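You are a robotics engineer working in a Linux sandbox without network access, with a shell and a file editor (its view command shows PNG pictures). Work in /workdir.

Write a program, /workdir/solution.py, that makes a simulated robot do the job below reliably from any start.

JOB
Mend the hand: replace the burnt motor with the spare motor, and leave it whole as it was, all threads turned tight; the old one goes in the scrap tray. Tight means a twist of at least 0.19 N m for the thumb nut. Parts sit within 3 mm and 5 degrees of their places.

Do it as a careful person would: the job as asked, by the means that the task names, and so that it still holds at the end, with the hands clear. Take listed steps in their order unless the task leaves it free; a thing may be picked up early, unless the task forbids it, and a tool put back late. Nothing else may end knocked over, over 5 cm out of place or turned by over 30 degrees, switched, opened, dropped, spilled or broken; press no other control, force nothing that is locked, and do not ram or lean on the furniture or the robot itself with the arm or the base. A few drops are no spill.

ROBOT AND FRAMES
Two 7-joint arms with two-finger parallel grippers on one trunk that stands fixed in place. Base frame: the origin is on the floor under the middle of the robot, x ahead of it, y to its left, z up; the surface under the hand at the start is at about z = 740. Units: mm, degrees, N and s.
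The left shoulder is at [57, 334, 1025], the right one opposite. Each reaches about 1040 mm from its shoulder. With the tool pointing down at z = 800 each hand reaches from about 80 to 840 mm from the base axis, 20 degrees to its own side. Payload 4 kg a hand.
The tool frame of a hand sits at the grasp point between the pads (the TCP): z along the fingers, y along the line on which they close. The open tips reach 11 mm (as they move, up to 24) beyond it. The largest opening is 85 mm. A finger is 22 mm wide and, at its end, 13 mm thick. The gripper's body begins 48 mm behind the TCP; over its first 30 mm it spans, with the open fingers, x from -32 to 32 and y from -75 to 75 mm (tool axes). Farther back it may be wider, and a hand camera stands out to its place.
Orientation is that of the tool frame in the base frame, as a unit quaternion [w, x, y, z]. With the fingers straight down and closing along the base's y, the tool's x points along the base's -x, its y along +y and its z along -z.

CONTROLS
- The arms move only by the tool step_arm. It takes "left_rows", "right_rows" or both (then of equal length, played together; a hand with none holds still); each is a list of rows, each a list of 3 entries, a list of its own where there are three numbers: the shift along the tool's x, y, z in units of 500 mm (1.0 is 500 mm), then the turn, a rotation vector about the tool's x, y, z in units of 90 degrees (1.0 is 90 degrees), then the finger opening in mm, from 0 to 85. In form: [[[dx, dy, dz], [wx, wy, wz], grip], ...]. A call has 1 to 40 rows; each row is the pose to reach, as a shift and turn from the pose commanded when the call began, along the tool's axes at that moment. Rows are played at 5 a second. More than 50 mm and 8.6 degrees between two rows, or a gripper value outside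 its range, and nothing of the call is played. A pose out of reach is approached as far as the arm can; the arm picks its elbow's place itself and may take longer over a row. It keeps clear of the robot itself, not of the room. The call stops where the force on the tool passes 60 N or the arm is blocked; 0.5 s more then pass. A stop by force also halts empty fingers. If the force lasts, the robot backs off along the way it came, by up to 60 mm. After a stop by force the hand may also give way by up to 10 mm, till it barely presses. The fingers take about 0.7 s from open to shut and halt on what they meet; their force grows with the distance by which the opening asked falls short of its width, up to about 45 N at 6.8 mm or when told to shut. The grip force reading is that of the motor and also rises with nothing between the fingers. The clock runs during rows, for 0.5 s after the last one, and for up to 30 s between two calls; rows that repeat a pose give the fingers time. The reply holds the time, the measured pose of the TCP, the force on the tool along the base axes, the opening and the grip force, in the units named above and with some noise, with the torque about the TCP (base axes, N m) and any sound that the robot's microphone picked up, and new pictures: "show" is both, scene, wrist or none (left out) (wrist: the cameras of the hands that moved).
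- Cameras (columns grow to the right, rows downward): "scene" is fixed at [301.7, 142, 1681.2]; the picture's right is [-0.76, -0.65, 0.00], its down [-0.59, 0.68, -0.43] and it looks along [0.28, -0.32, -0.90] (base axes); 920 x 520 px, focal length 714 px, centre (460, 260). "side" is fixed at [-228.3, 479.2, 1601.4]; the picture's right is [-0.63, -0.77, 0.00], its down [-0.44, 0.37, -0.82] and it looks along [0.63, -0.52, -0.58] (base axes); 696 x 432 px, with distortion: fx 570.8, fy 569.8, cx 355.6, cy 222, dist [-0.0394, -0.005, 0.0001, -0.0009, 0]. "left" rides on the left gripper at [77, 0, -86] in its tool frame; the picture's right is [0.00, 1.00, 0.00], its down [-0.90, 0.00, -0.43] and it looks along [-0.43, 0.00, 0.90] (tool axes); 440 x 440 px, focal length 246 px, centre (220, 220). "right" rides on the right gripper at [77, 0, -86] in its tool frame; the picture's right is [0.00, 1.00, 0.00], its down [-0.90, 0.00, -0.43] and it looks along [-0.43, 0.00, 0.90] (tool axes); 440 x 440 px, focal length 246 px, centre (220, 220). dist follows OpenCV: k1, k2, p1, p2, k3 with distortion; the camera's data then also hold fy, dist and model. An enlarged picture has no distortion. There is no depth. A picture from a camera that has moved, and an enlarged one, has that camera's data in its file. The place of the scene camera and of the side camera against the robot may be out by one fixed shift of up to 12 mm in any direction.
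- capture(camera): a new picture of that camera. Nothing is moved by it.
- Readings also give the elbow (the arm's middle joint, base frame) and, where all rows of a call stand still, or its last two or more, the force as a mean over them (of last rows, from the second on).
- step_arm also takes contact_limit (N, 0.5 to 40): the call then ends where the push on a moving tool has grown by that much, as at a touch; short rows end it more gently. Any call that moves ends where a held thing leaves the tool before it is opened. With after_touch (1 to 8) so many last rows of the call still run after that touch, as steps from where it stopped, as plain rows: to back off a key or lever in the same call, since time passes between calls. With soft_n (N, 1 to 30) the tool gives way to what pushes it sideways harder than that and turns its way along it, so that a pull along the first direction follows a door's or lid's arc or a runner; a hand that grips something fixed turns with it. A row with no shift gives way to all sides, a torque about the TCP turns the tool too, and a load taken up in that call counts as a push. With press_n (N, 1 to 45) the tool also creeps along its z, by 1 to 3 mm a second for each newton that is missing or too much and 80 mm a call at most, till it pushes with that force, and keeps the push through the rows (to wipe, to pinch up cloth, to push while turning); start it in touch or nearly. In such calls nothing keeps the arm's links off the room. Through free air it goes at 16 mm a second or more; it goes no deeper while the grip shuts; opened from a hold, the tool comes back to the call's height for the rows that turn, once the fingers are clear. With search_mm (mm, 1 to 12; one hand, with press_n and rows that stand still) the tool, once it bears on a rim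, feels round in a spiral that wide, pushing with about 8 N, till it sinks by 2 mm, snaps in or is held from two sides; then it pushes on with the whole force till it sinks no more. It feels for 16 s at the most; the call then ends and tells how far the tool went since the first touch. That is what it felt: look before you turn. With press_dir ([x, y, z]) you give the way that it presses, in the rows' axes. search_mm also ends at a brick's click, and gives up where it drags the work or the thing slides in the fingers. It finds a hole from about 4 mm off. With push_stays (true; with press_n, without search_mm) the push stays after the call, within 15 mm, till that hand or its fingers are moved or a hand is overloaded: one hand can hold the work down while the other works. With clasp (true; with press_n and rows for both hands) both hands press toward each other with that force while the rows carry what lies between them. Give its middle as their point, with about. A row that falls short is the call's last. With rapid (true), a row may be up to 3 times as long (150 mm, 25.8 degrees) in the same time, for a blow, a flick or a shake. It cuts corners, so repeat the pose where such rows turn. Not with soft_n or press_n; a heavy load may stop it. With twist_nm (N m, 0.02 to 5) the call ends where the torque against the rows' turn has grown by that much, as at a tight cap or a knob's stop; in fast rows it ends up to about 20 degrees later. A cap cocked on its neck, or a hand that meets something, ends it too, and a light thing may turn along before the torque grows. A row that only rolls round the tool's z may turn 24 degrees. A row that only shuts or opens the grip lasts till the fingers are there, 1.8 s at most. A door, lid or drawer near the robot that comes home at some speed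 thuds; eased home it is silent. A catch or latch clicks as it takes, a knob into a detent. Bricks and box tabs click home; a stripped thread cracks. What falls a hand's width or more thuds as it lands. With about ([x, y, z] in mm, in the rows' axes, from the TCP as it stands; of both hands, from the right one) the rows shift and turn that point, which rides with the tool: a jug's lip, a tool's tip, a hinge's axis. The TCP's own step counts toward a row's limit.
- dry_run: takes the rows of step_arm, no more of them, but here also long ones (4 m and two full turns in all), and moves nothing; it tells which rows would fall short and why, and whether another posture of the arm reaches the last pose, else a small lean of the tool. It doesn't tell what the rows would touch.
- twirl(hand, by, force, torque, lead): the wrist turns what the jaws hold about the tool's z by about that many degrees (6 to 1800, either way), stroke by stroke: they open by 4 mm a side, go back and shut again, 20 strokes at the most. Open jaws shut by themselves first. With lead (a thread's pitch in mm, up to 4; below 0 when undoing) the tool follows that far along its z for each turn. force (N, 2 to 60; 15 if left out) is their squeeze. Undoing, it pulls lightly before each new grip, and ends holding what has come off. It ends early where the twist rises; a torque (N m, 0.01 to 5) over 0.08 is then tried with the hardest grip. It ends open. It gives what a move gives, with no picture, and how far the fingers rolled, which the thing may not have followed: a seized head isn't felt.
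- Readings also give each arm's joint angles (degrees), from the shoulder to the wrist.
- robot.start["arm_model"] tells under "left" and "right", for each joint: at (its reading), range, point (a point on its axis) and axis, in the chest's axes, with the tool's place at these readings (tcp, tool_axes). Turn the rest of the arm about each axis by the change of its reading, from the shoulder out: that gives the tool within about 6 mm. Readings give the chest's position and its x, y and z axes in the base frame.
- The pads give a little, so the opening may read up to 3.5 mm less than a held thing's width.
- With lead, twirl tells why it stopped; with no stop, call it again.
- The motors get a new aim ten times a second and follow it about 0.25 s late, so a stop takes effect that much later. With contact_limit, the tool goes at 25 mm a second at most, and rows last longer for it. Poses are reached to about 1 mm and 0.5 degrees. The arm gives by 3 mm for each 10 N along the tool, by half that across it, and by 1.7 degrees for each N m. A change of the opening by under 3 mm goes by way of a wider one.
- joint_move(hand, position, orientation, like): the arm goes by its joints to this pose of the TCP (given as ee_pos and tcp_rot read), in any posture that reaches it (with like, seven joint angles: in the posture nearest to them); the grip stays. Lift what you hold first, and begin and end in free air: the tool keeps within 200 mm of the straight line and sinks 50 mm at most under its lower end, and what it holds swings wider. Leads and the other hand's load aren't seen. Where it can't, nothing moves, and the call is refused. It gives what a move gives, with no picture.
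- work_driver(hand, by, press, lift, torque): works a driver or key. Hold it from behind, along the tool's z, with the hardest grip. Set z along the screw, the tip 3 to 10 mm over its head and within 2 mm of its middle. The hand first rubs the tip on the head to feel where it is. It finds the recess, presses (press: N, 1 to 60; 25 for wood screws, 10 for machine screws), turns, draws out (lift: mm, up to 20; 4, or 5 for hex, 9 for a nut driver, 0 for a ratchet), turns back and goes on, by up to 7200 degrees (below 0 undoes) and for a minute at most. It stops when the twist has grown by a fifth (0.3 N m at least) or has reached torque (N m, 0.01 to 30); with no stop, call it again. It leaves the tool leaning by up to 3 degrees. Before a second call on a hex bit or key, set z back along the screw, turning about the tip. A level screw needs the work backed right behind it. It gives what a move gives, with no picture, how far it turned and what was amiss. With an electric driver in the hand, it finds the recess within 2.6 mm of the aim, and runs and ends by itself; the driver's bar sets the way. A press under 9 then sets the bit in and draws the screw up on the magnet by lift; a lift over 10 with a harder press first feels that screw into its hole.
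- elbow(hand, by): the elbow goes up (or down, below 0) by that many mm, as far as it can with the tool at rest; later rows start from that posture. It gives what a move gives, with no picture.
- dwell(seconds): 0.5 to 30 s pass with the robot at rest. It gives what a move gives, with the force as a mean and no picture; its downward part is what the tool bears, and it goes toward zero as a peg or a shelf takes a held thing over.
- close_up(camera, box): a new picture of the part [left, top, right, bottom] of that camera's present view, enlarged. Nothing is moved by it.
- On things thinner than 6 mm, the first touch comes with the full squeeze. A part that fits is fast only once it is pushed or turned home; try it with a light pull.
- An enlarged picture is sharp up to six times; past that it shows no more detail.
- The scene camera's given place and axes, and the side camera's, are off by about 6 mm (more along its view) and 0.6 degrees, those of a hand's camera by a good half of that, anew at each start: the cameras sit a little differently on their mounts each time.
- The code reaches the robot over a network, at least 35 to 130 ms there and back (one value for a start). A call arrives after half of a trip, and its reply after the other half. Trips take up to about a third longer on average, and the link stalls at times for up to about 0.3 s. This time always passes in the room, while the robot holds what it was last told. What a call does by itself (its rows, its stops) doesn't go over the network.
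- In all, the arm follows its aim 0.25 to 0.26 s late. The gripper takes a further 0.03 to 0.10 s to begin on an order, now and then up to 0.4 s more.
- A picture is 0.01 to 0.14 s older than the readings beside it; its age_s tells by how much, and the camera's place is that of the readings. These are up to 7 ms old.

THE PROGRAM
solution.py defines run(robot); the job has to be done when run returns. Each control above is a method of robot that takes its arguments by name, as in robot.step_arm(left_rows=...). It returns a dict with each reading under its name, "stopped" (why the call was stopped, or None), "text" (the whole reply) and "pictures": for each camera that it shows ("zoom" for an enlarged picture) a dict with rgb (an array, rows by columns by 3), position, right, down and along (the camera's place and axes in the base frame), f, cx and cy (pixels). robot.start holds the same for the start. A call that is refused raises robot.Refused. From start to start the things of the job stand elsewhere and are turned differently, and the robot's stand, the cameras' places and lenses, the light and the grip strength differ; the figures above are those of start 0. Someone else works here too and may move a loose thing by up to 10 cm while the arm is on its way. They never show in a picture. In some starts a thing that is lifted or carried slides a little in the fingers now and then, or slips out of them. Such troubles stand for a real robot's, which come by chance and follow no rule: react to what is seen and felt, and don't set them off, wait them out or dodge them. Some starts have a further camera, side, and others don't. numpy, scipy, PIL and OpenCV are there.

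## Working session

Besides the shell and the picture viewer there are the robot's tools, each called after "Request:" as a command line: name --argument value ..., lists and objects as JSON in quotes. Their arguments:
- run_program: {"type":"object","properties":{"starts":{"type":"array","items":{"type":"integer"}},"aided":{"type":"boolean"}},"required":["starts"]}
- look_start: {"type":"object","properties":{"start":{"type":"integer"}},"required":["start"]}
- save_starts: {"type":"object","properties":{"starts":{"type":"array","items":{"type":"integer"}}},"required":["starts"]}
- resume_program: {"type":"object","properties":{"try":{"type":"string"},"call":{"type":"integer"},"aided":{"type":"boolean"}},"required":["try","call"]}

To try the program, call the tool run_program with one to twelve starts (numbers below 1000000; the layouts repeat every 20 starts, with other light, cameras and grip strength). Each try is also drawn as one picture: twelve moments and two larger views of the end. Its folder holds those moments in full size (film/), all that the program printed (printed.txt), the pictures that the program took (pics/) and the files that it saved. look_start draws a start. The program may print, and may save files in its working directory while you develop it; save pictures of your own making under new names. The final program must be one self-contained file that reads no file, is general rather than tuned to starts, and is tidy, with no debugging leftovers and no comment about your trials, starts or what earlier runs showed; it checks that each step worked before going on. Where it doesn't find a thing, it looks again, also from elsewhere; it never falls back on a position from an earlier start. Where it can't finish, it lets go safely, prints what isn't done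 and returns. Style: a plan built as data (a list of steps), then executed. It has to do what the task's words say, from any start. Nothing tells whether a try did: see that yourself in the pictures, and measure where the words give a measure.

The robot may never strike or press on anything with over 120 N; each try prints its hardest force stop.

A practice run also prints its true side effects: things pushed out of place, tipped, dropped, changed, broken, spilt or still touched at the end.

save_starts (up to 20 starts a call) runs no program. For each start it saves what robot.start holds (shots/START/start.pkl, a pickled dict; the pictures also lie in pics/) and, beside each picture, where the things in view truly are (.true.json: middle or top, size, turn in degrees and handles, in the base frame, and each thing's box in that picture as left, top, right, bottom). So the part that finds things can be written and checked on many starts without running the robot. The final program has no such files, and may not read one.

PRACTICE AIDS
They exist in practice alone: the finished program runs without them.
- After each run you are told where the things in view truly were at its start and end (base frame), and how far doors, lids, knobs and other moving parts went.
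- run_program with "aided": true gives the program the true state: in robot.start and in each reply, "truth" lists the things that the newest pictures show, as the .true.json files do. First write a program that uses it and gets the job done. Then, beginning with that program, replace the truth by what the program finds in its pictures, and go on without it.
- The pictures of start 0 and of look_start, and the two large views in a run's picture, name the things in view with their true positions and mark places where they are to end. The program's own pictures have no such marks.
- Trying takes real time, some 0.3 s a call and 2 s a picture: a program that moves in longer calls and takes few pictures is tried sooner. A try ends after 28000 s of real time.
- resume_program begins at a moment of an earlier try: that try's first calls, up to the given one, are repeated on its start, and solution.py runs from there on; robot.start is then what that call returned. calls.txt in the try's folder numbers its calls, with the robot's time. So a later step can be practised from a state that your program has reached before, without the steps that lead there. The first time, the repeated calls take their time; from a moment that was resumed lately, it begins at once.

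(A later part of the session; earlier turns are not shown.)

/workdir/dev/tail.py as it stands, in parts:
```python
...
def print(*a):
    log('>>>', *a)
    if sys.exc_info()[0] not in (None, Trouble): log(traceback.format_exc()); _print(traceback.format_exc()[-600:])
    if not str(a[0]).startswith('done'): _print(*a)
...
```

Request:
run_program --starts '[64,65,66,67,68,69,70,71,72,73,74,75]' --aided false

```text
start 64: the program ran to its end; ended at 776 s after 362 calls; force stops 0; side effects: none; picture: runs/028_start64/film.png
truly, at the start (base frame, mm): finger motor middle [514.0, 164.0, 798.0], turned -90.0 degrees; spare motor middle [427.0, 358.0, 764.0], turned -157.0 degrees; drive gear middle [466.0, 155.0, 818.0], turned -90.0 degrees; drive gear middle [514.0, 155.0, 818.0], turned -90.0 degrees; gear guard middle [490.0, 157.0, 838.0], turned -90.0 degrees; thumb nut middle [490.0, 206.0, 838.0], turned -90.0 degrees; thumb nut middle [490.0, 108.0, 838.0], turned -90.0 degrees; burnt motor middle [466.0, 164.0, 798.0], turned -90.0 degrees; scrap tray top [450.0, -150.0, 744.0], turned -90.0 degrees; scrap tray middle [450.0, -150.0, 753.0], turned -90.0 degrees
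truly, at the end (base frame, mm): finger motor middle [514.0, 164.0, 798.0], turned -90.0 degrees; spare motor middle [466.0, 164.0, 798.0], turned -90.0 degrees; drive gear middle [466.0, 155.0, 818.0], turned -90.0 degrees; drive gear middle [514.0, 155.0, 818.0], turned -90.0 degrees; gear guard middle [489.0, 157.0, 838.0], turned -90.0 degrees; thumb nut middle [490.0, 206.0, 838.0], turned -102.0 degrees; thumb nut middle [490.0, 108.0, 838.0], turned -120.0 degrees; burnt motor middle [451.0, -150.0, 768.0], turned -100.0 degrees; scrap tray top [450.0, -150.0, 744.0], turned -90.0 degrees
done: bring the arms into their plain posture
done: survey the bench
done: calibrate the hand camera
done: tell the parts
done: take off the first nut
done: take off the second nut
done: take off the guard
done: take off the gear
done: put the burnt motor in the scrap tray
done: fit the spare motor
done: fit the gear
done: fit the guard
done: put on the first nut
the first nut is turned to 0.39 N m
done: tighten the first nut
trouble (put on the second nut): the second nut slipped out of the fingers
done: put on the second nut
the second nut is turned to 0.39 N m
done: tighten the second nut
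done: check the hand
done: take the arm away
the hand is mended

start 65: the program ran to its end; ended at 801 s after 362 calls; force stops 0; side effects: none; picture: runs/028_start65/film.png
truly, at the start (base frame, mm): finger motor middle [714.0, 164.0, 798.0], turned -90.0 degrees; spare motor middle [784.0, 319.0, 764.0], turned -30.0 degrees; drive gear middle [666.0, 155.0, 818.0], turned -90.0 degrees; drive gear middle [714.0, 155.0, 818.0], turned -90.0 degrees; gear guard middle [690.0, 157.0, 838.0], turned -90.0 degrees; thumb nut middle [690.0, 206.0, 838.0], turned -90.0 degrees; thumb nut middle [690.0, 108.0, 838.0], turned -90.0 degrees; burnt motor middle [666.0, 164.0, 798.0], turned -90.0 degrees; scrap tray top [650.0, -150.0, 744.0], turned -90.0 degrees; scrap tray middle [650.0, -150.0, 753.0], turned -90.0 degrees
truly, at the end (base frame, mm): finger motor middle [714.0, 164.0, 798.0], turned -90.0 degrees; spare motor middle [666.0, 164.0, 798.0], turned -90.0 degrees; drive gear middle [666.0, 155.0, 818.0], turned -90.0 degrees; drive gear middle [714.0, 155.0, 818.0], turned -90.0 degrees; gear guard middle [691.0, 156.0, 838.0], turned -90.0 degrees; thumb nut middle [690.0, 206.0, 838.0], turned 38.0 degrees; thumb nut middle [690.0, 108.0, 838.0], turned 11.0 degrees; burnt motor middle [649.0, -146.0, 768.0], turned -80.0 degrees; scrap tray top [650.0, -150.0, 744.0], turned -90.0 degrees
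done: bring the arms into their plain posture
done: survey the bench
done: calibrate the hand camera
done: tell the parts
done: take off the first nut
done: take off the second nut
done: take off the guard
done: take off the gear
done: put the burnt motor in the scrap tray
done: fit the spare motor
done: fit the gear
done: fit the guard
done: put on the first nut
the first nut is turned to 0.36 N m
done: tighten the first nut
done: put on the second nut
the second nut is turned to 0.38 N m
done: tighten the second nut
done: check the hand
done: take the arm away
the hand is mended

start 66: the program ran to its end; ended at 735 s after 333 calls; force stops 0; side effects: none; picture: runs/028_start66/film.png
truly, at the start (base frame, mm): finger motor middle [614.0, 114.0, 798.0], turned -90.0 degrees; spare motor middle [721.0, 205.0, 764.0], turned 86.0 degrees; drive gear middle [566.0, 105.0, 818.0], turned -90.0 degrees; drive gear middle [614.0, 105.0, 818.0], turned -90.0 degrees; gear guard middle [590.0, 107.0, 838.0], turned -90.0 degrees; thumb nut middle [590.0, 156.0, 838.0], turned -90.0 degrees; thumb nut middle [590.0, 58.0, 838.0], turned -90.0 degrees; burnt motor middle [566.0, 114.0, 798.0], turned -90.0 degrees; scrap tray top [550.0, -200.0, 744.0], turned -90.0 degrees; scrap tray middle [550.0, -200.0, 753.0], turned -90.0 degrees
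truly, at the end (base frame, mm): finger motor middle [614.0, 114.0, 798.0], turned -90.0 degrees; spare motor middle [566.0, 113.0, 798.0], turned -90.0 degrees; drive gear middle [566.0, 104.0, 818.0], turned -90.0 degrees; drive gear middle [614.0, 105.0, 818.0], turned -90.0 degrees; gear guard middle [591.0, 107.0, 838.0], turned -90.0 degrees; thumb nut middle [590.0, 156.0, 838.0], turned -13.0 degrees; thumb nut middle [590.0, 58.0, 838.0], turned 4.0 degrees; burnt motor middle [548.0, -195.0, 768.0], turned -60.0 degrees; scrap tray top [550.0, -200.0, 744.0], turned -90.0 degrees
done: bring the arms into their plain posture
done: survey the bench
done: calibrate the hand camera
done: tell the parts
done: take off the first nut
done: take off the second nut
done: take off the guard
done: take off the gear
done: put the burnt motor in the scrap tray
done: fit the spare motor
done: fit the gear
done: fit the guard
done: put on the first nut
the first nut is turned to 0.38 N m
done: tighten the first nut
done: put on the second nut
the second nut is turned to 0.36 N m
done: tighten the second nut
done: check the hand
done: take the arm away
the hand is mended

start 67: the program ran to its end; ended at 744 s after 336 calls; force stops 0; side effects: none; picture: runs/028_start67/film.png
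truly, at the start (base frame, mm): finger motor middle [564.0, 164.0, 798.0], turned -90.0 degrees; spare motor middle [418.0, 152.0, 764.0], turned -18.0 degrees; drive gear middle [516.0, 155.0, 818.0], turned -90.0 degrees; drive gear middle [564.0, 155.0, 818.0], turned -90.0 degrees; gear guard middle [540.0, 157.0, 838.0], turned -90.0 degrees; thumb nut middle [540.0, 206.0, 838.0], turned -90.0 degrees; thumb nut middle [540.0, 108.0, 838.0], turned -90.0 degrees; burnt motor middle [516.0, 164.0, 798.0], turned -90.0 degrees; scrap tray top [500.0, -150.0, 744.0], turned -90.0 degrees; scrap tray middle [500.0, -150.0, 753.0], turned -90.0 degrees
truly, at the end (base frame, mm): finger motor middle [564.0, 164.0, 798.0], turned -90.0 degrees; spare motor middle [516.0, 164.0, 798.0], turned -90.0 degrees; drive gear middle [517.0, 155.0, 818.0], turned -90.0 degrees; drive gear middle [564.0, 155.0, 818.0], turned -90.0 degrees; gear guard middle [540.0, 156.0, 838.0], turned -90.0 degrees; thumb nut middle [540.0, 206.0, 838.0], turned 31.0 degrees; thumb nut middle [540.0, 108.0, 838.0], turned -7.0 degrees; burnt motor middle [502.0, -151.0, 768.0], turned -80.0 degrees; scrap tray top [500.0, -150.0, 744.0], turned -90.0 degrees
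done: bring the arms into their plain posture
done: survey the bench
done: calibrate the hand camera
done: tell the parts
done: take off the first nut
done: take off the second nut
done: take off the guard
done: take off the gear
done: put the burnt motor in the scrap tray
done: fit the spare motor
done: fit the gear
done: fit the guard
done: put on the first nut
the first nut is turned to 0.38 N m
done: tighten the first nut
done: put on the second nut
the second nut is turned to 0.37 N m
done: tighten the second nut
done: check the hand
done: take the arm away
the hand is mended

start 68: the program ran to its end; ended at 751 s after 345 calls; force stops 0; side effects: none; picture: runs/028_start68/film.png
truly, at the start (base frame, mm): finger motor middle [614.0, 14.0, 798.0], turned -90.0 degrees; spare motor middle [602.0, 180.0, 764.0], turned 163.0 degrees; drive gear middle [566.0, 5.0, 818.0], turned -90.0 degrees; drive gear middle [614.0, 5.0, 818.0], turned -90.0 degrees; gear guard middle [590.0, 7.0, 838.0], turned -90.0 degrees; thumb nut middle [590.0, 56.0, 838.0], turned -90.0 degrees; thumb nut middle [590.0, -42.0, 838.0], turned -90.0 degrees; burnt motor middle [566.0, 14.0, 798.0], turned -90.0 degrees; scrap tray top [550.0, -300.0, 744.0], turned -90.0 degrees; scrap tray middle [550.0, -300.0, 753.0], turned -90.0 degrees
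truly, at the end (base frame, mm): finger motor middle [614.0, 14.0, 798.0], turned -90.0 degrees; spare motor middle [566.0, 14.0, 798.0], turned -90.0 degrees; drive gear middle [567.0, 4.0, 818.0], turned -90.0 degrees; drive gear middle [614.0, 5.0, 818.0], turned -90.0 degrees; gear guard middle [590.0, 7.0, 838.0], turned -90.0 degrees; thumb nut middle [590.0, 56.0, 838.0], turned -167.0 degrees; thumb nut middle [590.0, -42.0, 838.0], turned 22.0 degrees; burnt motor middle [550.0, -301.0, 768.0], turned -80.0 degrees; scrap tray top [550.0, -300.0, 744.0], turned -90.0 degrees
done: bring the arms into their plain posture
done: survey the bench
done: calibrate the hand camera
done: tell the parts
done: take off the first nut
done: take off the second nut
done: take off the guard
done: take off the gear
done: put the burnt motor in the scrap tray
done: fit the spare motor
done: fit the gear
done: fit the guard
done: put on the first nut
the first nut is turned to 0.39 N m
done: tighten the first nut
done: put on the second nut
the second nut is turned to 0.30 N m
done: tighten the second nut
done: check the hand
done: take the arm away
the hand is mended

start 69: the program ran to its end; ended at 732 s after 340 calls; force stops 0; side effects: none; picture: runs/028_start69/film.png
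truly, at the start (base frame, mm): finger motor middle [564.0, 114.0, 798.0], turned -90.0 degrees; spare motor middle [661.0, 237.0, 764.0], turned 88.0 degrees; drive gear middle [516.0, 105.0, 818.0], turned -90.0 degrees; drive gear middle [564.0, 105.0, 818.0], turned -90.0 degrees; gear guard middle [540.0, 107.0, 838.0], turned -90.0 degrees; thumb nut middle [540.0, 156.0, 838.0], turned -90.0 degrees; thumb nut middle [540.0, 58.0, 838.0], turned -90.0 degrees; burnt motor middle [516.0, 114.0, 798.0], turned -90.0 degrees; scrap tray top [500.0, -200.0, 744.0], turned -90.0 degrees; scrap tray middle [500.0, -200.0, 753.0], turned -90.0 degrees; leaflet middle [877.0, 87.0, 873.0], turned -84.0 degrees
truly, at the end (base frame, mm): finger motor middle [564.0, 114.0, 798.0], turned -90.0 degrees; spare motor middle [516.0, 114.0, 798.0], turned -90.0 degrees; drive gear middle [515.0, 105.0, 818.0], turned -90.0 degrees; drive gear middle [564.0, 105.0, 818.0], turned -90.0 degrees; gear guard middle [540.0, 107.0, 838.0], turned -90.0 degrees; thumb nut middle [540.0, 156.0, 838.0], turned 66.0 degrees; thumb nut middle [540.0, 58.0, 838.0], turned 17.0 degrees; burnt motor middle [500.0, -200.0, 768.0], turned -80.0 degrees; scrap tray top [500.0, -200.0, 744.0], turned -90.0 degrees
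done: bring the arms into their plain posture
done: survey the bench
done: calibrate the hand camera
done: tell the parts
done: take off the first nut
done: take off the second nut
done: take off the guard
done: take off the gear
done: put the burnt motor in the scrap tray
done: fit the spare motor
done: fit the gear
trouble (fit the guard): the fingers didn't get round the guard
done: fit the guard
done: put on the first nut
the first nut is turned to 0.38 N m
done: tighten the first nut
done: put on the second nut
the second nut is turned to 0.38 N m
done: tighten the second nut
done: check the hand
done: take the arm away
the hand is mended

start 70: the program ran to its end; ended at 817 s after 365 calls; force stops 0; side effects: none; picture: runs/028_start70/film.png
truly, at the start (base frame, mm): finger motor middle [664.0, 14.0, 798.0], turned -90.0 degrees; spare motor middle [625.0, 174.0, 764.0], turned 170.0 degrees; drive gear middle [616.0, 5.0, 818.0], turned -90.0 degrees; drive gear middle [664.0, 5.0, 818.0], turned -90.0 degrees; gear guard middle [640.0, 7.0, 838.0], turned -90.0 degrees; thumb nut middle [640.0, 56.0, 838.0], turned -90.0 degrees; thumb nut middle [640.0, -42.0, 838.0], turned -90.0 degrees; burnt motor middle [616.0, 14.0, 798.0], turned -90.0 degrees; scrap tray top [600.0, -300.0, 744.0], turned -90.0 degrees; scrap tray middle [600.0, -300.0, 753.0], turned -90.0 degrees
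truly, at the end (base frame, mm): finger motor middle [664.0, 14.0, 798.0], turned -90.0 degrees; spare motor middle [616.0, 14.0, 798.0], turned -90.0 degrees; drive gear middle [616.0, 5.0, 818.0], turned -90.0 degrees; drive gear middle [664.0, 5.0, 818.0], turned -90.0 degrees; gear guard middle [640.0, 7.0, 838.0], turned -90.0 degrees; thumb nut middle [640.0, 56.0, 838.0], turned -178.0 degrees; thumb nut middle [640.0, -42.0, 838.0], turned -7.0 degrees; burnt motor middle [601.0, -301.0, 768.0], turned -60.0 degrees; scrap tray top [600.0, -300.0, 744.0], turned -90.0 degrees
done: bring the arms into their plain posture
done: survey the bench
done: calibrate the hand camera
done: tell the parts
done: take off the first nut
done: take off the second nut
done: take off the guard
done: take off the gear
done: put the burnt motor in the scrap tray
done: fit the spare motor
done: fit the gear
done: fit the guard
trouble (put on the first nut): the first nut slipped out of the fingers
done: put on the first nut
the first nut is turned to 0.39 N m
done: tighten the first nut
done: put on the second nut
the second nut is turned to 0.37 N m
done: tighten the second nut
done: check the hand
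done: take the arm away
the hand is mended

start 71: the program ran to its end; ended at 796 s after 376 calls; force stops 0; side effects: none; picture: runs/028_start71/film.png
truly, at the start (base frame, mm): finger motor middle [614.0, 14.0, 798.0], turned -90.0 degrees; spare motor middle [467.0, 60.0, 764.0], turned -57.0 degrees; drive gear middle [566.0, 5.0, 818.0], turned -90.0 degrees; drive gear middle [614.0, 5.0, 818.0], turned -90.0 degrees; gear guard middle [590.0, 7.0, 838.0], turned -90.0 degrees; thumb nut middle [590.0, 56.0, 838.0], turned -90.0 degrees; thumb nut middle [590.0, -42.0, 838.0], turned -90.0 degrees; burnt motor middle [566.0, 14.0, 798.0], turned -90.0 degrees; scrap tray top [550.0, -300.0, 744.0], turned -90.0 degrees; scrap tray middle [550.0, -300.0, 753.0], turned -90.0 degrees
truly, at the end (base frame, mm): finger motor middle [614.0, 14.0, 798.0], turned -90.0 degrees; spare motor middle [566.0, 13.0, 798.0], turned -90.0 degrees; drive gear middle [567.0, 4.0, 818.0], turned -90.0 degrees; drive gear middle [614.0, 5.0, 818.0], turned -90.0 degrees; gear guard middle [590.0, 6.0, 838.0], turned -90.0 degrees; thumb nut middle [590.0, 56.0, 838.0], turned 86.0 degrees; thumb nut middle [590.0, -42.0, 838.0], turned -14.0 degrees; burnt motor middle [550.0, -303.0, 768.0], turned -80.0 degrees; scrap tray top [550.0, -300.0, 744.0], turned -90.0 degrees
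done: bring the arms into their plain posture
done: survey the bench
done: calibrate the hand camera
done: tell the parts
done: take off the first nut
trouble (take off the second nut): the second nut slipped out of the fingers
trouble (take off the second nut): the second nut slipped out of the fingers
done: take off the second nut
trouble (take off the guard): the guard slipped out of the fingers
done: take off the guard
done: take off the gear
done: put the burnt motor in the scrap tray
done: fit the spare motor
done: fit the gear
done: fit the guard
done: put on the first nut
the first nut is turned to 0.36 N m
done: tighten the first nut
done: put on the second nut
the second nut is turned to 0.37 N m
done: tighten the second nut
done: check the hand
done: take the arm away
the hand is mended

start 72: the program ran to its end; ended at 859 s after 375 calls; force stops 0; side effects: none; picture: runs/028_start72/film.png
truly, at the start (base frame, mm): finger motor middle [614.0, 14.0, 798.0], turned -90.0 degrees; spare motor middle [777.0, 118.0, 764.0], turned 174.0 degrees; drive gear middle [566.0, 5.0, 818.0], turned -90.0 degrees; drive gear middle [614.0, 5.0, 818.0], turned -90.0 degrees; gear guard middle [590.0, 7.0, 838.0], turned -90.0 degrees; thumb nut middle [590.0, 56.0, 838.0], turned -90.0 degrees; thumb nut middle [590.0, -42.0, 838.0], turned -90.0 degrees; burnt motor middle [566.0, 14.0, 798.0], turned -90.0 degrees; scrap tray top [550.0, -300.0, 744.0], turned -90.0 degrees; scrap tray middle [550.0, -300.0, 753.0], turned -90.0 degrees
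truly, at the end (base frame, mm): finger motor middle [614.0, 14.0, 798.0], turned -90.0 degrees; spare motor middle [566.0, 14.0, 798.0], turned -90.0 degrees; drive gear middle [567.0, 5.0, 818.0], turned -90.0 degrees; drive gear middle [614.0, 5.0, 818.0], turned -90.0 degrees; gear guard middle [591.0, 6.0, 838.0], turned -90.0 degrees; thumb nut middle [590.0, 56.0, 838.0], turned -174.0 degrees; thumb nut middle [590.0, -42.0, 838.0], turned 8.0 degrees; burnt motor middle [551.0, -305.0, 768.0], turned -80.0 degrees; scrap tray top [550.0, -300.0, 744.0], turned -90.0 degrees
done: bring the arms into their plain posture
done: survey the bench
done: calibrate the hand camera
done: tell the parts
done: take off the first nut
done: take off the second nut
done: take off the guard
done: take off the gear
done: put the burnt motor in the scrap tray
trouble (fit the spare motor): the spare motor doesn't go home
done: fit the spare motor
done: fit the gear
done: fit the guard
done: put on the first nut
the first nut is turned to 0.35 N m
done: tighten the first nut
done: put on the second nut
the second nut is turned to 0.37 N m
done: tighten the second nut
done: check the hand
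done: take the arm away
the hand is mended

start 73: the program ran to its end; ended at 877 s after 416 calls; force stops 0; side effects: none; picture: runs/028_start73/film.png
truly, at the start (base frame, mm): finger motor middle [564.0, 164.0, 798.0], turned -90.0 degrees; spare motor middle [446.0, 92.0, 764.0], turned -148.0 degrees; drive gear middle [516.0, 155.0, 818.0], turned -90.0 degrees; drive gear middle [564.0, 155.0, 818.0], turned -90.0 degrees; gear guard middle [540.0, 157.0, 838.0], turned -90.0 degrees; thumb nut middle [540.0, 206.0, 838.0], turned -90.0 degrees; thumb nut middle [540.0, 108.0, 838.0], turned -90.0 degrees; burnt motor middle [516.0, 164.0, 798.0], turned -90.0 degrees; scrap tray top [500.0, -150.0, 744.0], turned -90.0 degrees; scrap tray middle [500.0, -150.0, 753.0], turned -90.0 degrees
truly, at the end (base frame, mm): finger motor middle [564.0, 164.0, 798.0], turned -90.0 degrees; spare motor middle [516.0, 164.0, 798.0], turned -90.0 degrees; drive gear middle [516.0, 154.0, 818.0], turned -90.0 degrees; drive gear middle [564.0, 155.0, 818.0], turned -90.0 degrees; gear guard middle [539.0, 157.0, 838.0], turned -90.0 degrees; thumb nut middle [540.0, 206.0, 838.0], turned -153.0 degrees; thumb nut middle [540.0, 108.0, 838.0], turned -77.0 degrees; burnt motor middle [499.0, -151.0, 768.0], turned -100.0 degrees; scrap tray top [500.0, -150.0, 744.0], turned -90.0 degrees
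done: bring the arms into their plain posture
done: survey the bench
done: calibrate the hand camera
done: tell the parts
done: take off the first nut
trouble (take off the second nut): the second nut slipped out of the fingers
done: take off the second nut
trouble (take off the guard): the guard slipped out of the fingers
done: take off the guard
done: take off the gear
done: put the burnt motor in the scrap tray
done: fit the spare motor
done: fit the gear
done: fit the guard
trouble (put on the first nut): the first nut slipped out of the fingers
done: put on the first nut
the first nut is turned to 0.38 N m
done: tighten the first nut
done: put on the second nut
the second nut is turned to 0.38 N m
done: tighten the second nut
done: check the hand
done: take the arm away
the hand is mended

start 74: the program ran to its end; ended at 744 s after 339 calls; force stops 0; side effects: none; picture: runs/028_start74/film.png
truly, at the start (base frame, mm): finger motor middle [514.0, 64.0, 798.0], turned -90.0 degrees; spare motor middle [361.0, 238.0, 764.0], turned -44.0 degrees; drive gear middle [466.0, 55.0, 818.0], turned -90.0 degrees; drive gear middle [514.0, 55.0, 818.0], turned -90.0 degrees; gear guard middle [490.0, 57.0, 838.0], turned -90.0 degrees; thumb nut middle [490.0, 106.0, 838.0], turned -90.0 degrees; thumb nut middle [490.0, 8.0, 838.0], turned -90.0 degrees; burnt motor middle [466.0, 64.0, 798.0], turned -90.0 degrees; scrap tray top [373.0, 58.0, 744.0], turned -180.0 degrees; scrap tray middle [373.0, 58.0, 753.0], turned -180.0 degrees; leaflet middle [788.0, -78.0, 873.0], turned -70.0 degrees
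truly, at the end (base frame, mm): finger motor middle [514.0, 64.0, 798.0], turned -90.0 degrees; spare motor middle [466.0, 64.0, 798.0], turned -90.0 degrees; drive gear middle [466.0, 55.0, 818.0], turned -90.0 degrees; drive gear middle [514.0, 55.0, 818.0], turned -90.0 degrees; gear guard middle [490.0, 58.0, 838.0], turned -90.0 degrees; thumb nut middle [490.0, 106.0, 838.0], turned 32.0 degrees; thumb nut middle [490.0, 8.0, 838.0], turned -4.0 degrees; burnt motor middle [373.0, 59.0, 768.0], turned -100.0 degrees; scrap tray top [373.0, 58.0, 744.0], turned -180.0 degrees
done: bring the arms into their plain posture
done: survey the bench
done: calibrate the hand camera
done: tell the parts
done: take off the first nut
done: take off the second nut
done: take off the guard
done: take off the gear
done: put the burnt motor in the scrap tray
done: fit the spare motor
done: fit the gear
done: fit the guard
done: put on the first nut
the first nut is turned to 0.39 N m
done: tighten the first nut
done: put on the second nut
the second nut is turned to 0.39 N m
done: tighten the second nut
done: check the hand
done: take the arm away
the hand is mended

start 75: the program ran to its end; ended at 752 s after 350 calls; force stops 0; side effects: none; picture: runs/028_start75/film.png
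truly, at the start (base frame, mm): finger motor middle [514.0, 214.0, 798.0], turned -90.0 degrees; spare motor middle [370.0, 488.0, 764.0], turned -168.0 degrees; drive gear middle [466.0, 205.0, 818.0], turned -90.0 degrees; drive gear middle [514.0, 205.0, 818.0], turned -90.0 degrees; gear guard middle [490.0, 207.0, 838.0], turned -90.0 degrees; thumb nut middle [490.0, 256.0, 838.0], turned -90.0 degrees; thumb nut middle [490.0, 158.0, 838.0], turned -90.0 degrees; burnt motor middle [466.0, 214.0, 798.0], turned -90.0 degrees; scrap tray top [450.0, -100.0, 744.0], turned -90.0 degrees; scrap tray middle [450.0, -100.0, 753.0], turned -90.0 degrees; leaflet middle [770.0, 273.0, 873.0], turned -69.0 degrees
truly, at the end (base frame, mm): finger motor middle [514.0, 214.0, 798.0], turned -90.0 degrees; spare motor middle [466.0, 214.0, 798.0], turned -90.0 degrees; drive gear middle [465.0, 205.0, 818.0], turned -90.0 degrees; drive gear middle [514.0, 205.0, 818.0], turned -90.0 degrees; gear guard middle [490.0, 206.0, 838.0], turned -90.0 degrees; thumb nut middle [490.0, 256.0, 838.0], turned 67.0 degrees; thumb nut middle [490.0, 158.0, 838.0], turned -1.0 degrees; burnt motor middle [451.0, -100.0, 768.0], turned -80.0 degrees; scrap tray top [450.0, -100.0, 744.0], turned -90.0 degrees
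done: bring the arms into their plain posture
done: survey the bench
done: calibrate the hand camera
done: tell the parts
done: take off the first nut
done: take off the second nut
done: take off the guard
done: take off the gear
done: put the burnt motor in the scrap tray
done: fit the spare motor
done: fit the gear
done: fit the guard
done: put on the first nut
the first nut is turned to 0.37 N m
done: tighten the first nut
done: put on the second nut
the second nut is turned to 0.39 N m
done: tighten the second nut
done: check the hand
done: take the arm away
the hand is mended
```

View /workdir/runs/028_start72/film.png

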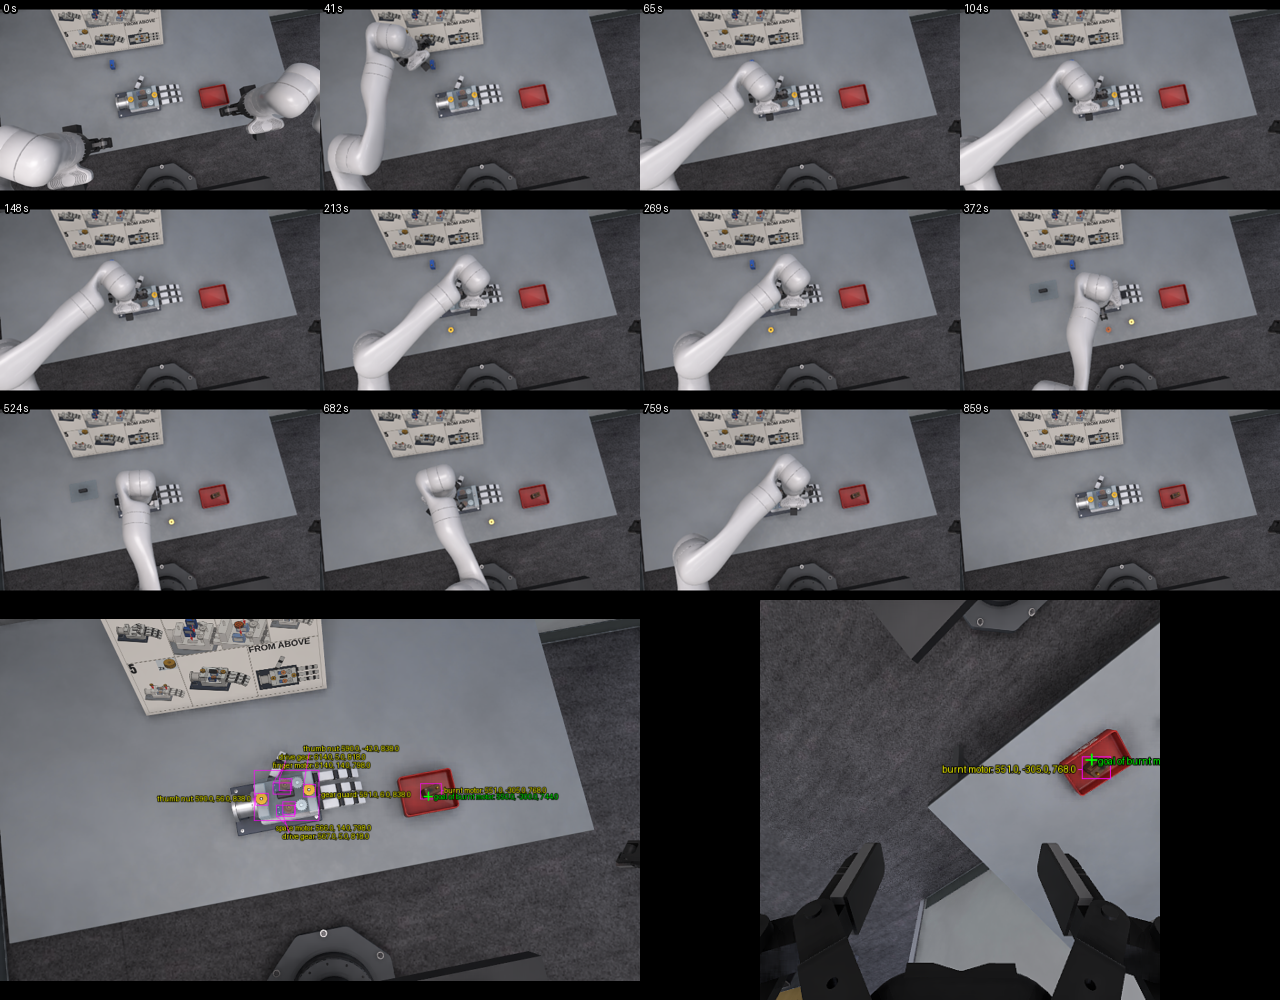

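```bash
cd /workdir/runs; ls 028_start72 028_start72/film; ls 028_start72/pics | wc -l; grep -n "search_mm" 028_start72/calls.txt | cut -c1-260; head -5 028_start72/calls.txt | cut -c1-250
```

```text
028_start72:
calls.txt
film
film.png
pics
printed.txt
solution.py

028_start72/film:
00_0s.png
01_41s.png
02_65s.png
03_104s.png
04_148s.png
05_213s.png
06_269s.png
07_372s.png
08_524s.png
09_682s.png
10_759s.png
11_859s.png
114
1 2.3 s step_arm
2 4.1 s step_arm
3 4.2 s capture
4 7.9 s step_arm
5 8.0 s capture
```

```bash
cd /workdir/runs; sed -n 195,262p 028_start72/calls.txt | tr '\n' ';'; echo; ls 028_start72/pics | tr '\n' ' '; echo; python3 - <<'P'
from PIL import Image, ImageDraw
import glob
ims=[]
for s in range(64,76):
    f=sorted(glob.glob(f'/workdir/runs/028_start{s}/film/*.png'))[-1]
    im=Image.open(f).convert('RGB'); im=im.resize((613,347)); ImageDraw.Draw(im).text((5,5),str(s),fill=(255,255,0)); ims.append(im)
M=Image.new('RGB',(613*3,347*4))
for k,im in enumerate(ims): M.paste(im,((k%3)*613,(k//3)*347))
M.save('/tmp/ends.png')
P
```

```text
195 441.7 s step_arm;196 442.8 s step_arm;197 444.6 s step_arm;198 445.6 s step_arm;199 446.8 s step_arm;200 446.9 s close_up;201 449.0 s step_arm;202 456.2 s step_arm;203 458.0 s step_arm;204 459.1 s step_arm;205 459.9 s step_arm;206 461.1 s step_arm;207 461.2 s close_up;208 463.5 s step_arm;209 471.7 s step_arm;210 473.6 s step_arm;211 474.4 s step_arm;212 476.8 s step_arm;213 480.3 s step_arm;214 484.0 s step_arm;215 485.0 s step_arm;216 486.9 s step_arm;217 488.6 s step_arm;218 488.7 s close_up;219 491.8 s step_arm;220 493.0 s step_arm;221 495.4 s step_arm;222 497.1 s step_arm;223 499.4 s step_arm;224 500.6 s step_arm;225 500.7 s close_up;226 505.9 s step_arm;227 506.9 s step_arm;228 508.9 s step_arm;229 509.0 s close_up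;230 510.8 s step_arm;231 511.8 s step_arm;232 511.9 s close_up;233 515.8 s step_arm;234 517.0 s step_arm;235 520.6 s step_arm;236 522.2 s step_arm;237 523.9 s step_arm;238 525.0 s step_arm;239 525.1 s close_up;240 529.4 s step_arm;241 530.8 s step_arm;242 532.4 s step_arm;243 532.6 s close_up;244 534.2 s step_arm;245 536.4 s step_arm;246 537.6 s step_arm;247 537.8 s close_up;248 541.4 s step_arm;249 542.6 s step_arm;250 545.9 s step_arm;251 548.0 s step_arm;252 551.0 s step_arm;253 552.1 s step_arm;254 552.2 s close_up;255 557.4 s step_arm;256 558.6 s step_arm;257 560.5 s step_arm;258 560.6 s close_up;259 566.5 s step_arm;260 569.7 s step_arm;261 571.0 s step_arm;262 571.0 s close_up;
000_left.json 000_left.png 000_right.json 000_right.png 000_scene.json 000_scene.png 000_side.json 000_side.png 003_left.json 003_left.png 006_left.json 006_left.png 008_left.json 008_left.png 011_zoom.json 011_zoom.png 012_zoom.json 012_zoom.png 014_zoom.json 014_zoom.png 015_zoom.json 015_zoom.png 017_zoom.json 017_zoom.png 018_zoom.json 018_zoom.png 021_zoom.json 021_zoom.png 022_zoom.json 022_zoom.png 024_zoom.json 024_zoom.png 025_zoom.json 025_zoom.png 028_zoom.json 028_zoom.png 029_zoom.json 029_zoom.png 031_zoom.json 031_zoom.png 032_zoom.json 032_zoom.png 035_zoom.json 035_zoom.png 037_left.json 037_left.png 040_zoom.json 040_zoom.png 045_zoom.json 045_zoom.png 107_zoom.json 107_zoom.png 111_zoom.json 111_zoom.png 164_zoom.json 164_zoom.png 168_zoom.json 168_zoom.png 179_zoom.json 179_zoom.png 183_zoom.json 183_zoom.png 194_zoom.json 194_zoom.png 197_zoom.json 197_zoom.png 204_left.json 204_left.png 210_left.json 210_left.png 211_zoom.json 211_zoom.png 214_zoom.json 214_zoom.png 226_zoom.json 226_zoom.png 233_zoom.json 233_zoom.png 241_zoom.json 241_zoom.png 248_zoom.json 248_zoom.png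 260_zoom.json 260_zoom.png 268_zoom.json 268_zoom.png 272_zoom.json 272_zoom.png 275_zoom.json 275_zoom.png 283_zoom.json 283_zoom.png 287_zoom.json 287_zoom.png 291_zoom.json 291_zoom.png 299_zoom.json 299_zoom.png 303_zoom.json 303_zoom.png 307_zoom.json 307_zoom.png 316_zoom.json 316_zoom.png 367_zoom.json 367_zoom.png 375_zoom.json 375_zoom.png 424_zoom.json 424_zoom.png 425_zoom.json 425_zoom.png 426_zoom.json 426_zoom.png 
```

View /tmp/ends.png

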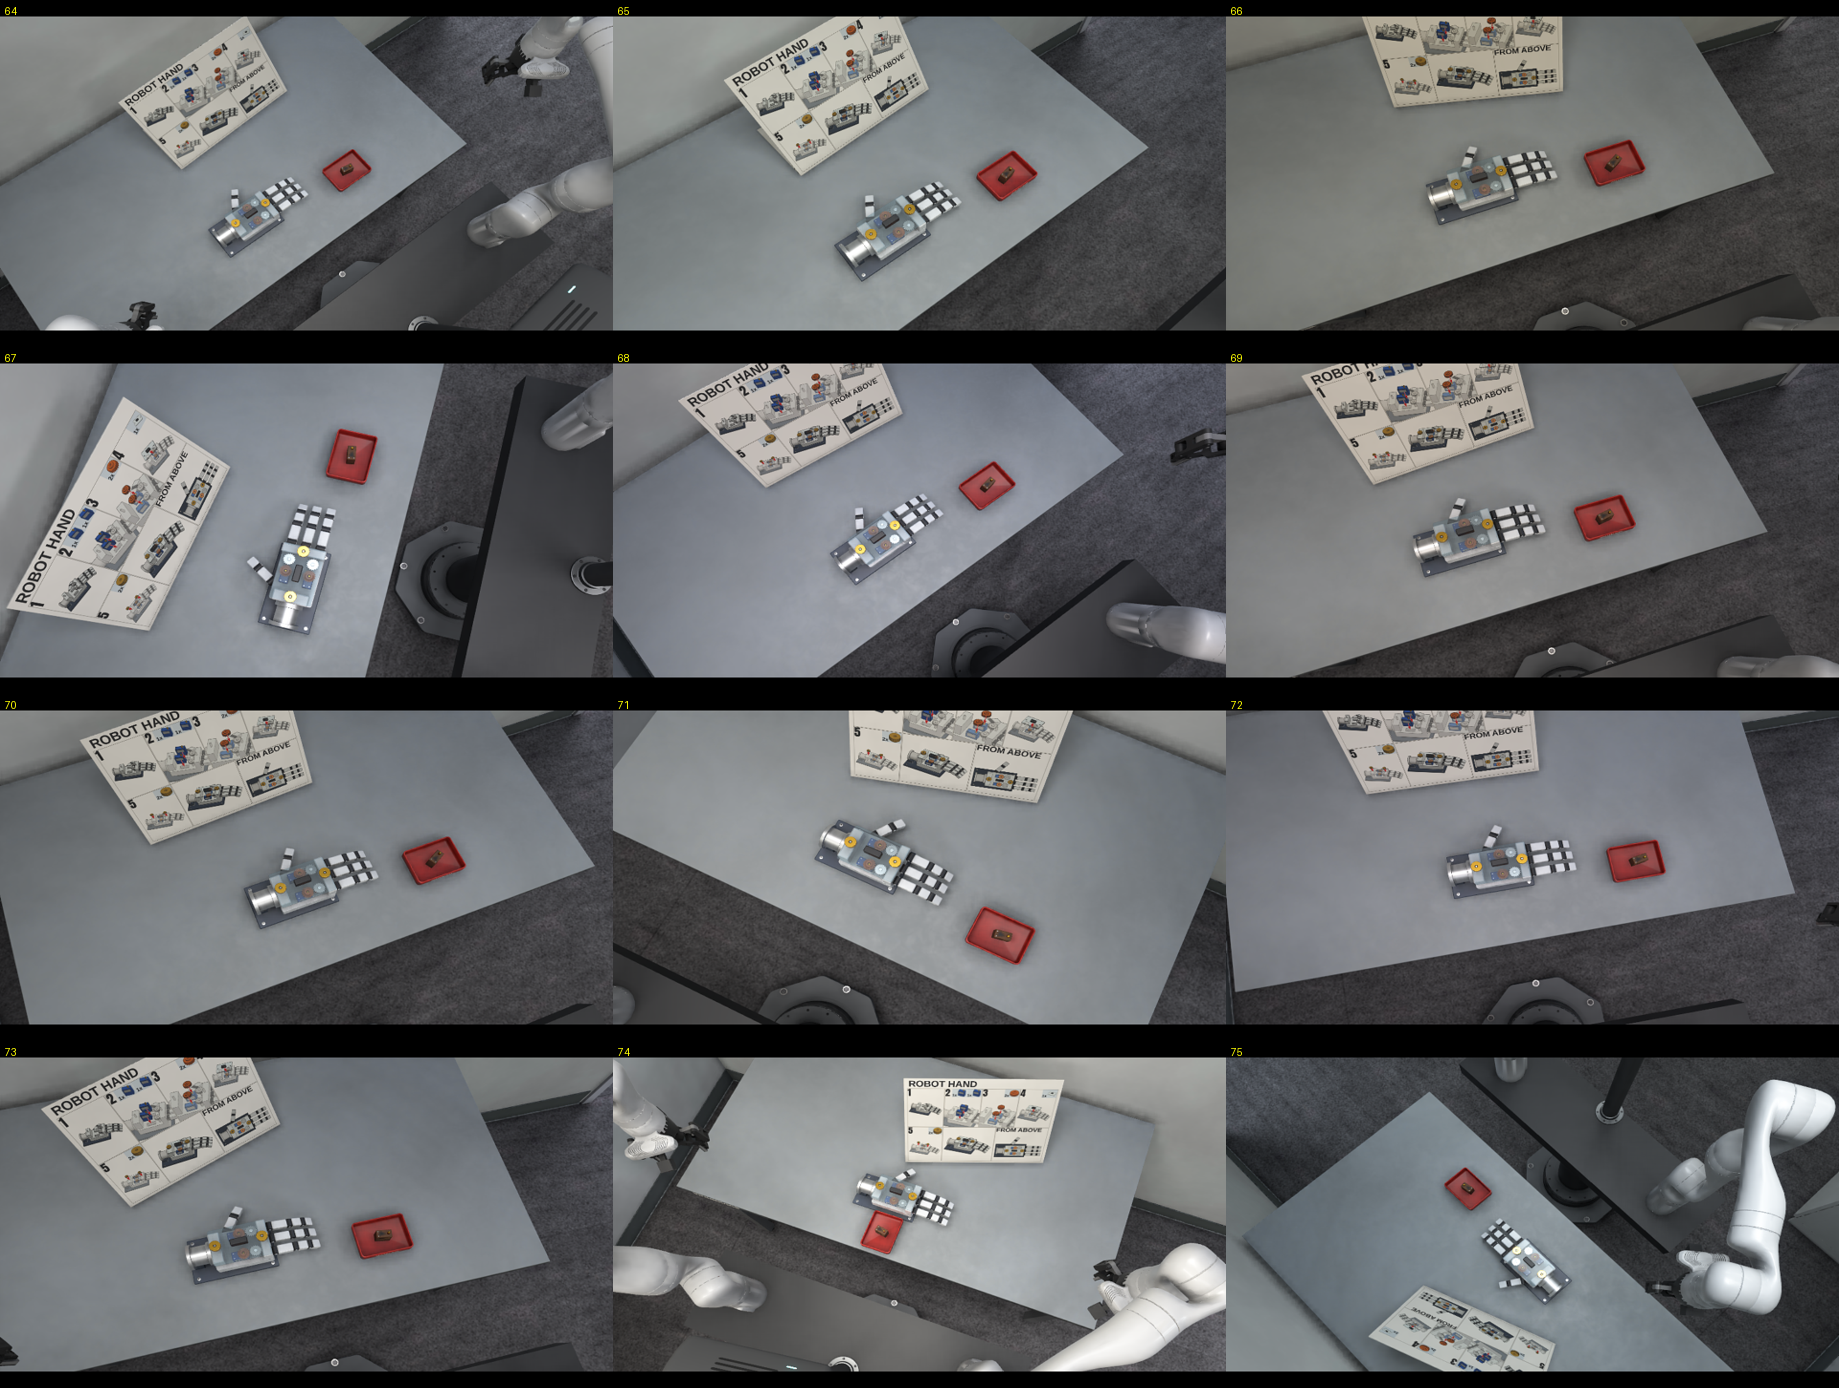

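```bash
cd /workdir/runs; ls 028_start69/pics | grep png | tr '\n' ' '; python3 - <<'P'
from PIL import Image, ImageDraw
import glob
ims=[]
for n in (214,226,233,241,248,260,268,272):
    im=Image.open(f'/workdir/runs/028_start72/pics/{n}_zoom.png').convert('RGB').resize((400,400)); ImageDraw.Draw(im).text((5,5),f'72:{n}',fill=(255,255,0)); ims.append(im)
M=Image.new('RGB',(1600,800))
for k,im in enumerate(ims): M.paste(im,((k%4)*400,(k//4)*400))
M.save('/tmp/m72.png')
P
```

```text
000_left.png 000_right.png 000_scene.png 000_side.png 003_left.png 006_left.png 008_left.png 011_zoom.png 012_zoom.png 014_zoom.png 015_zoom.png 017_zoom.png 018_zoom.png 021_zoom.png 022_zoom.png 024_zoom.png 025_zoom.png 028_zoom.png 029_zoom.png 031_zoom.png 032_zoom.png 035_zoom.png 037_left.png 039_zoom.png 044_zoom.png 097_zoom.png 103_zoom.png 156_zoom.png 160_zoom.png 171_zoom.png 175_zoom.png 186_zoom.png 190_zoom.png 197_left.png 204_left.png 205_zoom.png 208_zoom.png 217_zoom.png 221_zoom.png 225_zoom.png 233_zoom.png 237_zoom.png 241_zoom.png 249_zoom.png 257_zoom.png 261_zoom.png 264_zoom.png 273_zoom.png 327_zoom.png 334_zoom.png 384_zoom.png 385_zoom.png 386_zoom.png 
```

View /tmp/m72.png

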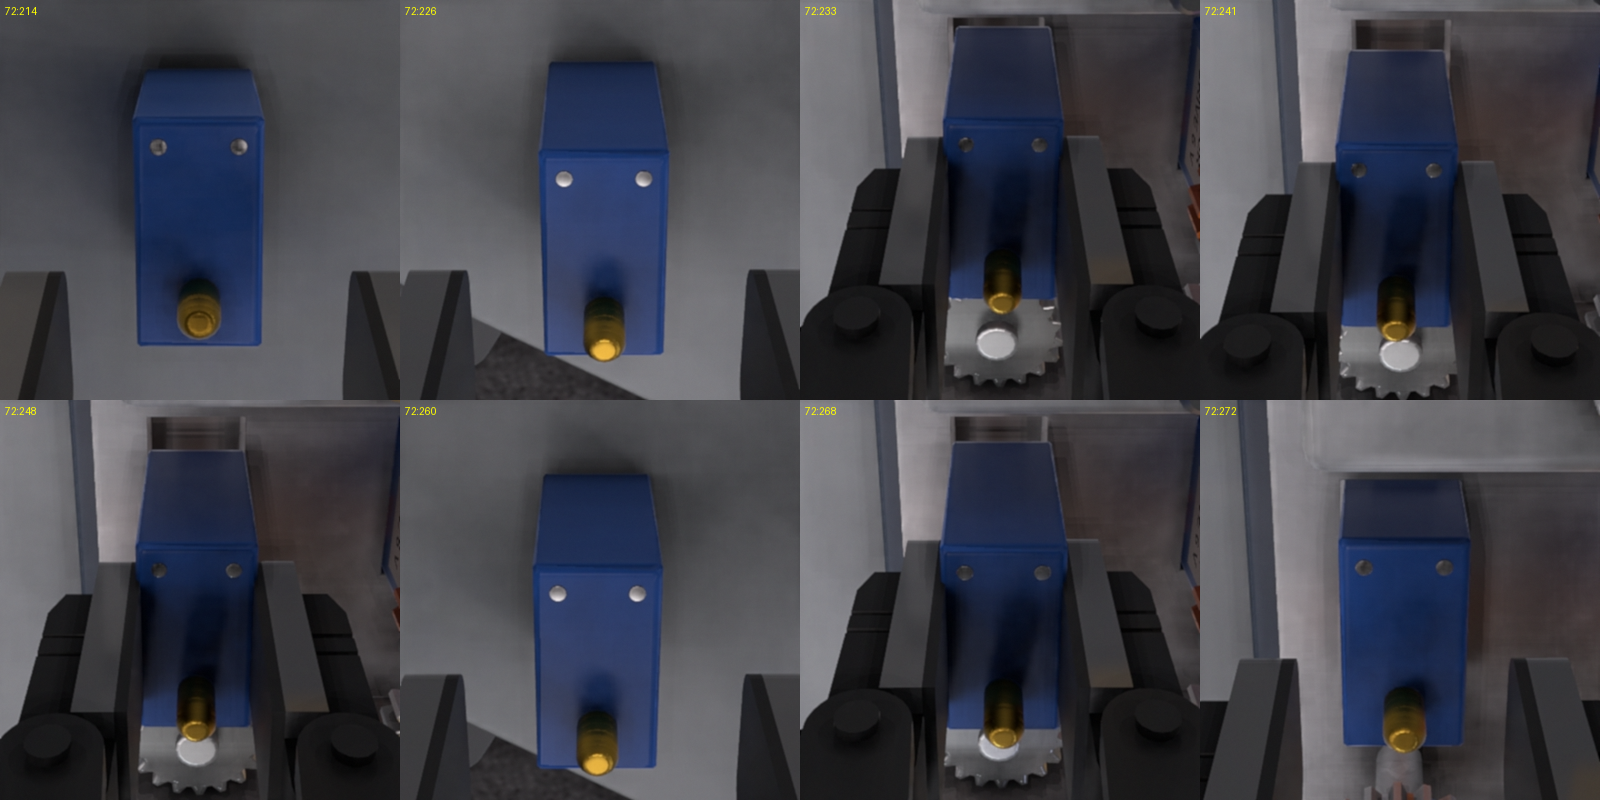

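```bash
cd /workdir/runs; python3 - <<'P'
from PIL import Image, ImageDraw
ims=[]
for n in (160,249,257,261):
    im=Image.open(f'/workdir/runs/028_start69/pics/{n}_zoom.png').convert('RGB').resize((440,440)); ImageDraw.Draw(im).text((5,5),f'69:{n}',fill=(255,255,0)); ims.append(im)
M=Image.new('RGB',(1760,440))
for k,im in enumerate(ims): M.paste(im,(k*440,0))
M.save('/tmp/m69.png')
P
cmp /workdir/solution.py /workdir/runs/028_start69/solution.py && echo same; cd /workdir; python3 -m pyflakes solution.py 2>&1 | head; grep -nE "open\(|pickle|truth|import os|import sys" solution.py; grep -h "turned to" runs/028_*/printed.txt | awk '{print $7}' | sort | tr '\n' ' '; grep -h trouble runs/028_*/printed.txt | wc -l
```

```text
same
python3.13: No module named pyflakes
0.30 0.35 0.36 0.36 0.36 0.37 0.37 0.37 0.37 0.37 0.38 0.38 0.38 0.38 0.38 0.38 0.38 0.39 0.39 0.39 0.39 0.39 0.39 0.39 10
```

View /tmp/m69.png

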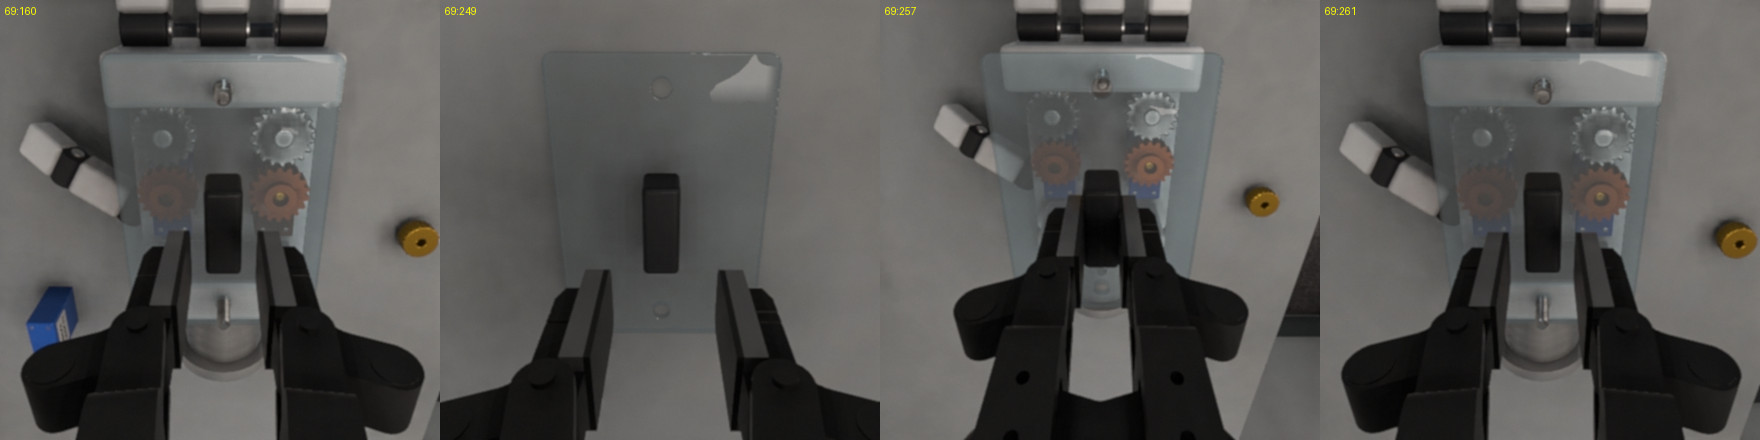

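```bash
cd /workdir/runs; python3 - <<'P'
from PIL import Image, ImageDraw
import json
ims=[]
for n in (171,237,241,249):
    im=Image.open(f'/workdir/runs/028_start69/pics/{n}_zoom.png').convert('RGB').resize((440,440)); ImageDraw.Draw(im).text((5,5),f'69:{n}',fill=(255,255,0)); ims.append(im)
    j=json.load(open(f'/workdir/runs/028_start69/pics/{n}_zoom.json')); print(n,j.get('position'),j.get('right'))
M=Image.new('RGB',(1760,440))
for k,im in enumerate(ims): M.paste(im,(k*440,0))
M.save('/tmp/m69.png')
P
```

```text
171 [483.7, 305.4, 906.7] [-1.0, 0.0032, -0.003]
237 [515.1, 181.1, 942.1] [1.0, 0.0002, -0.0008]
241 [484.9, 457.6, 906.8] [1.0, -0.0026, -0.0003]
249 [483.8, 306.1, 908.4] [-1.0, -0.0014, 0.0025]
```

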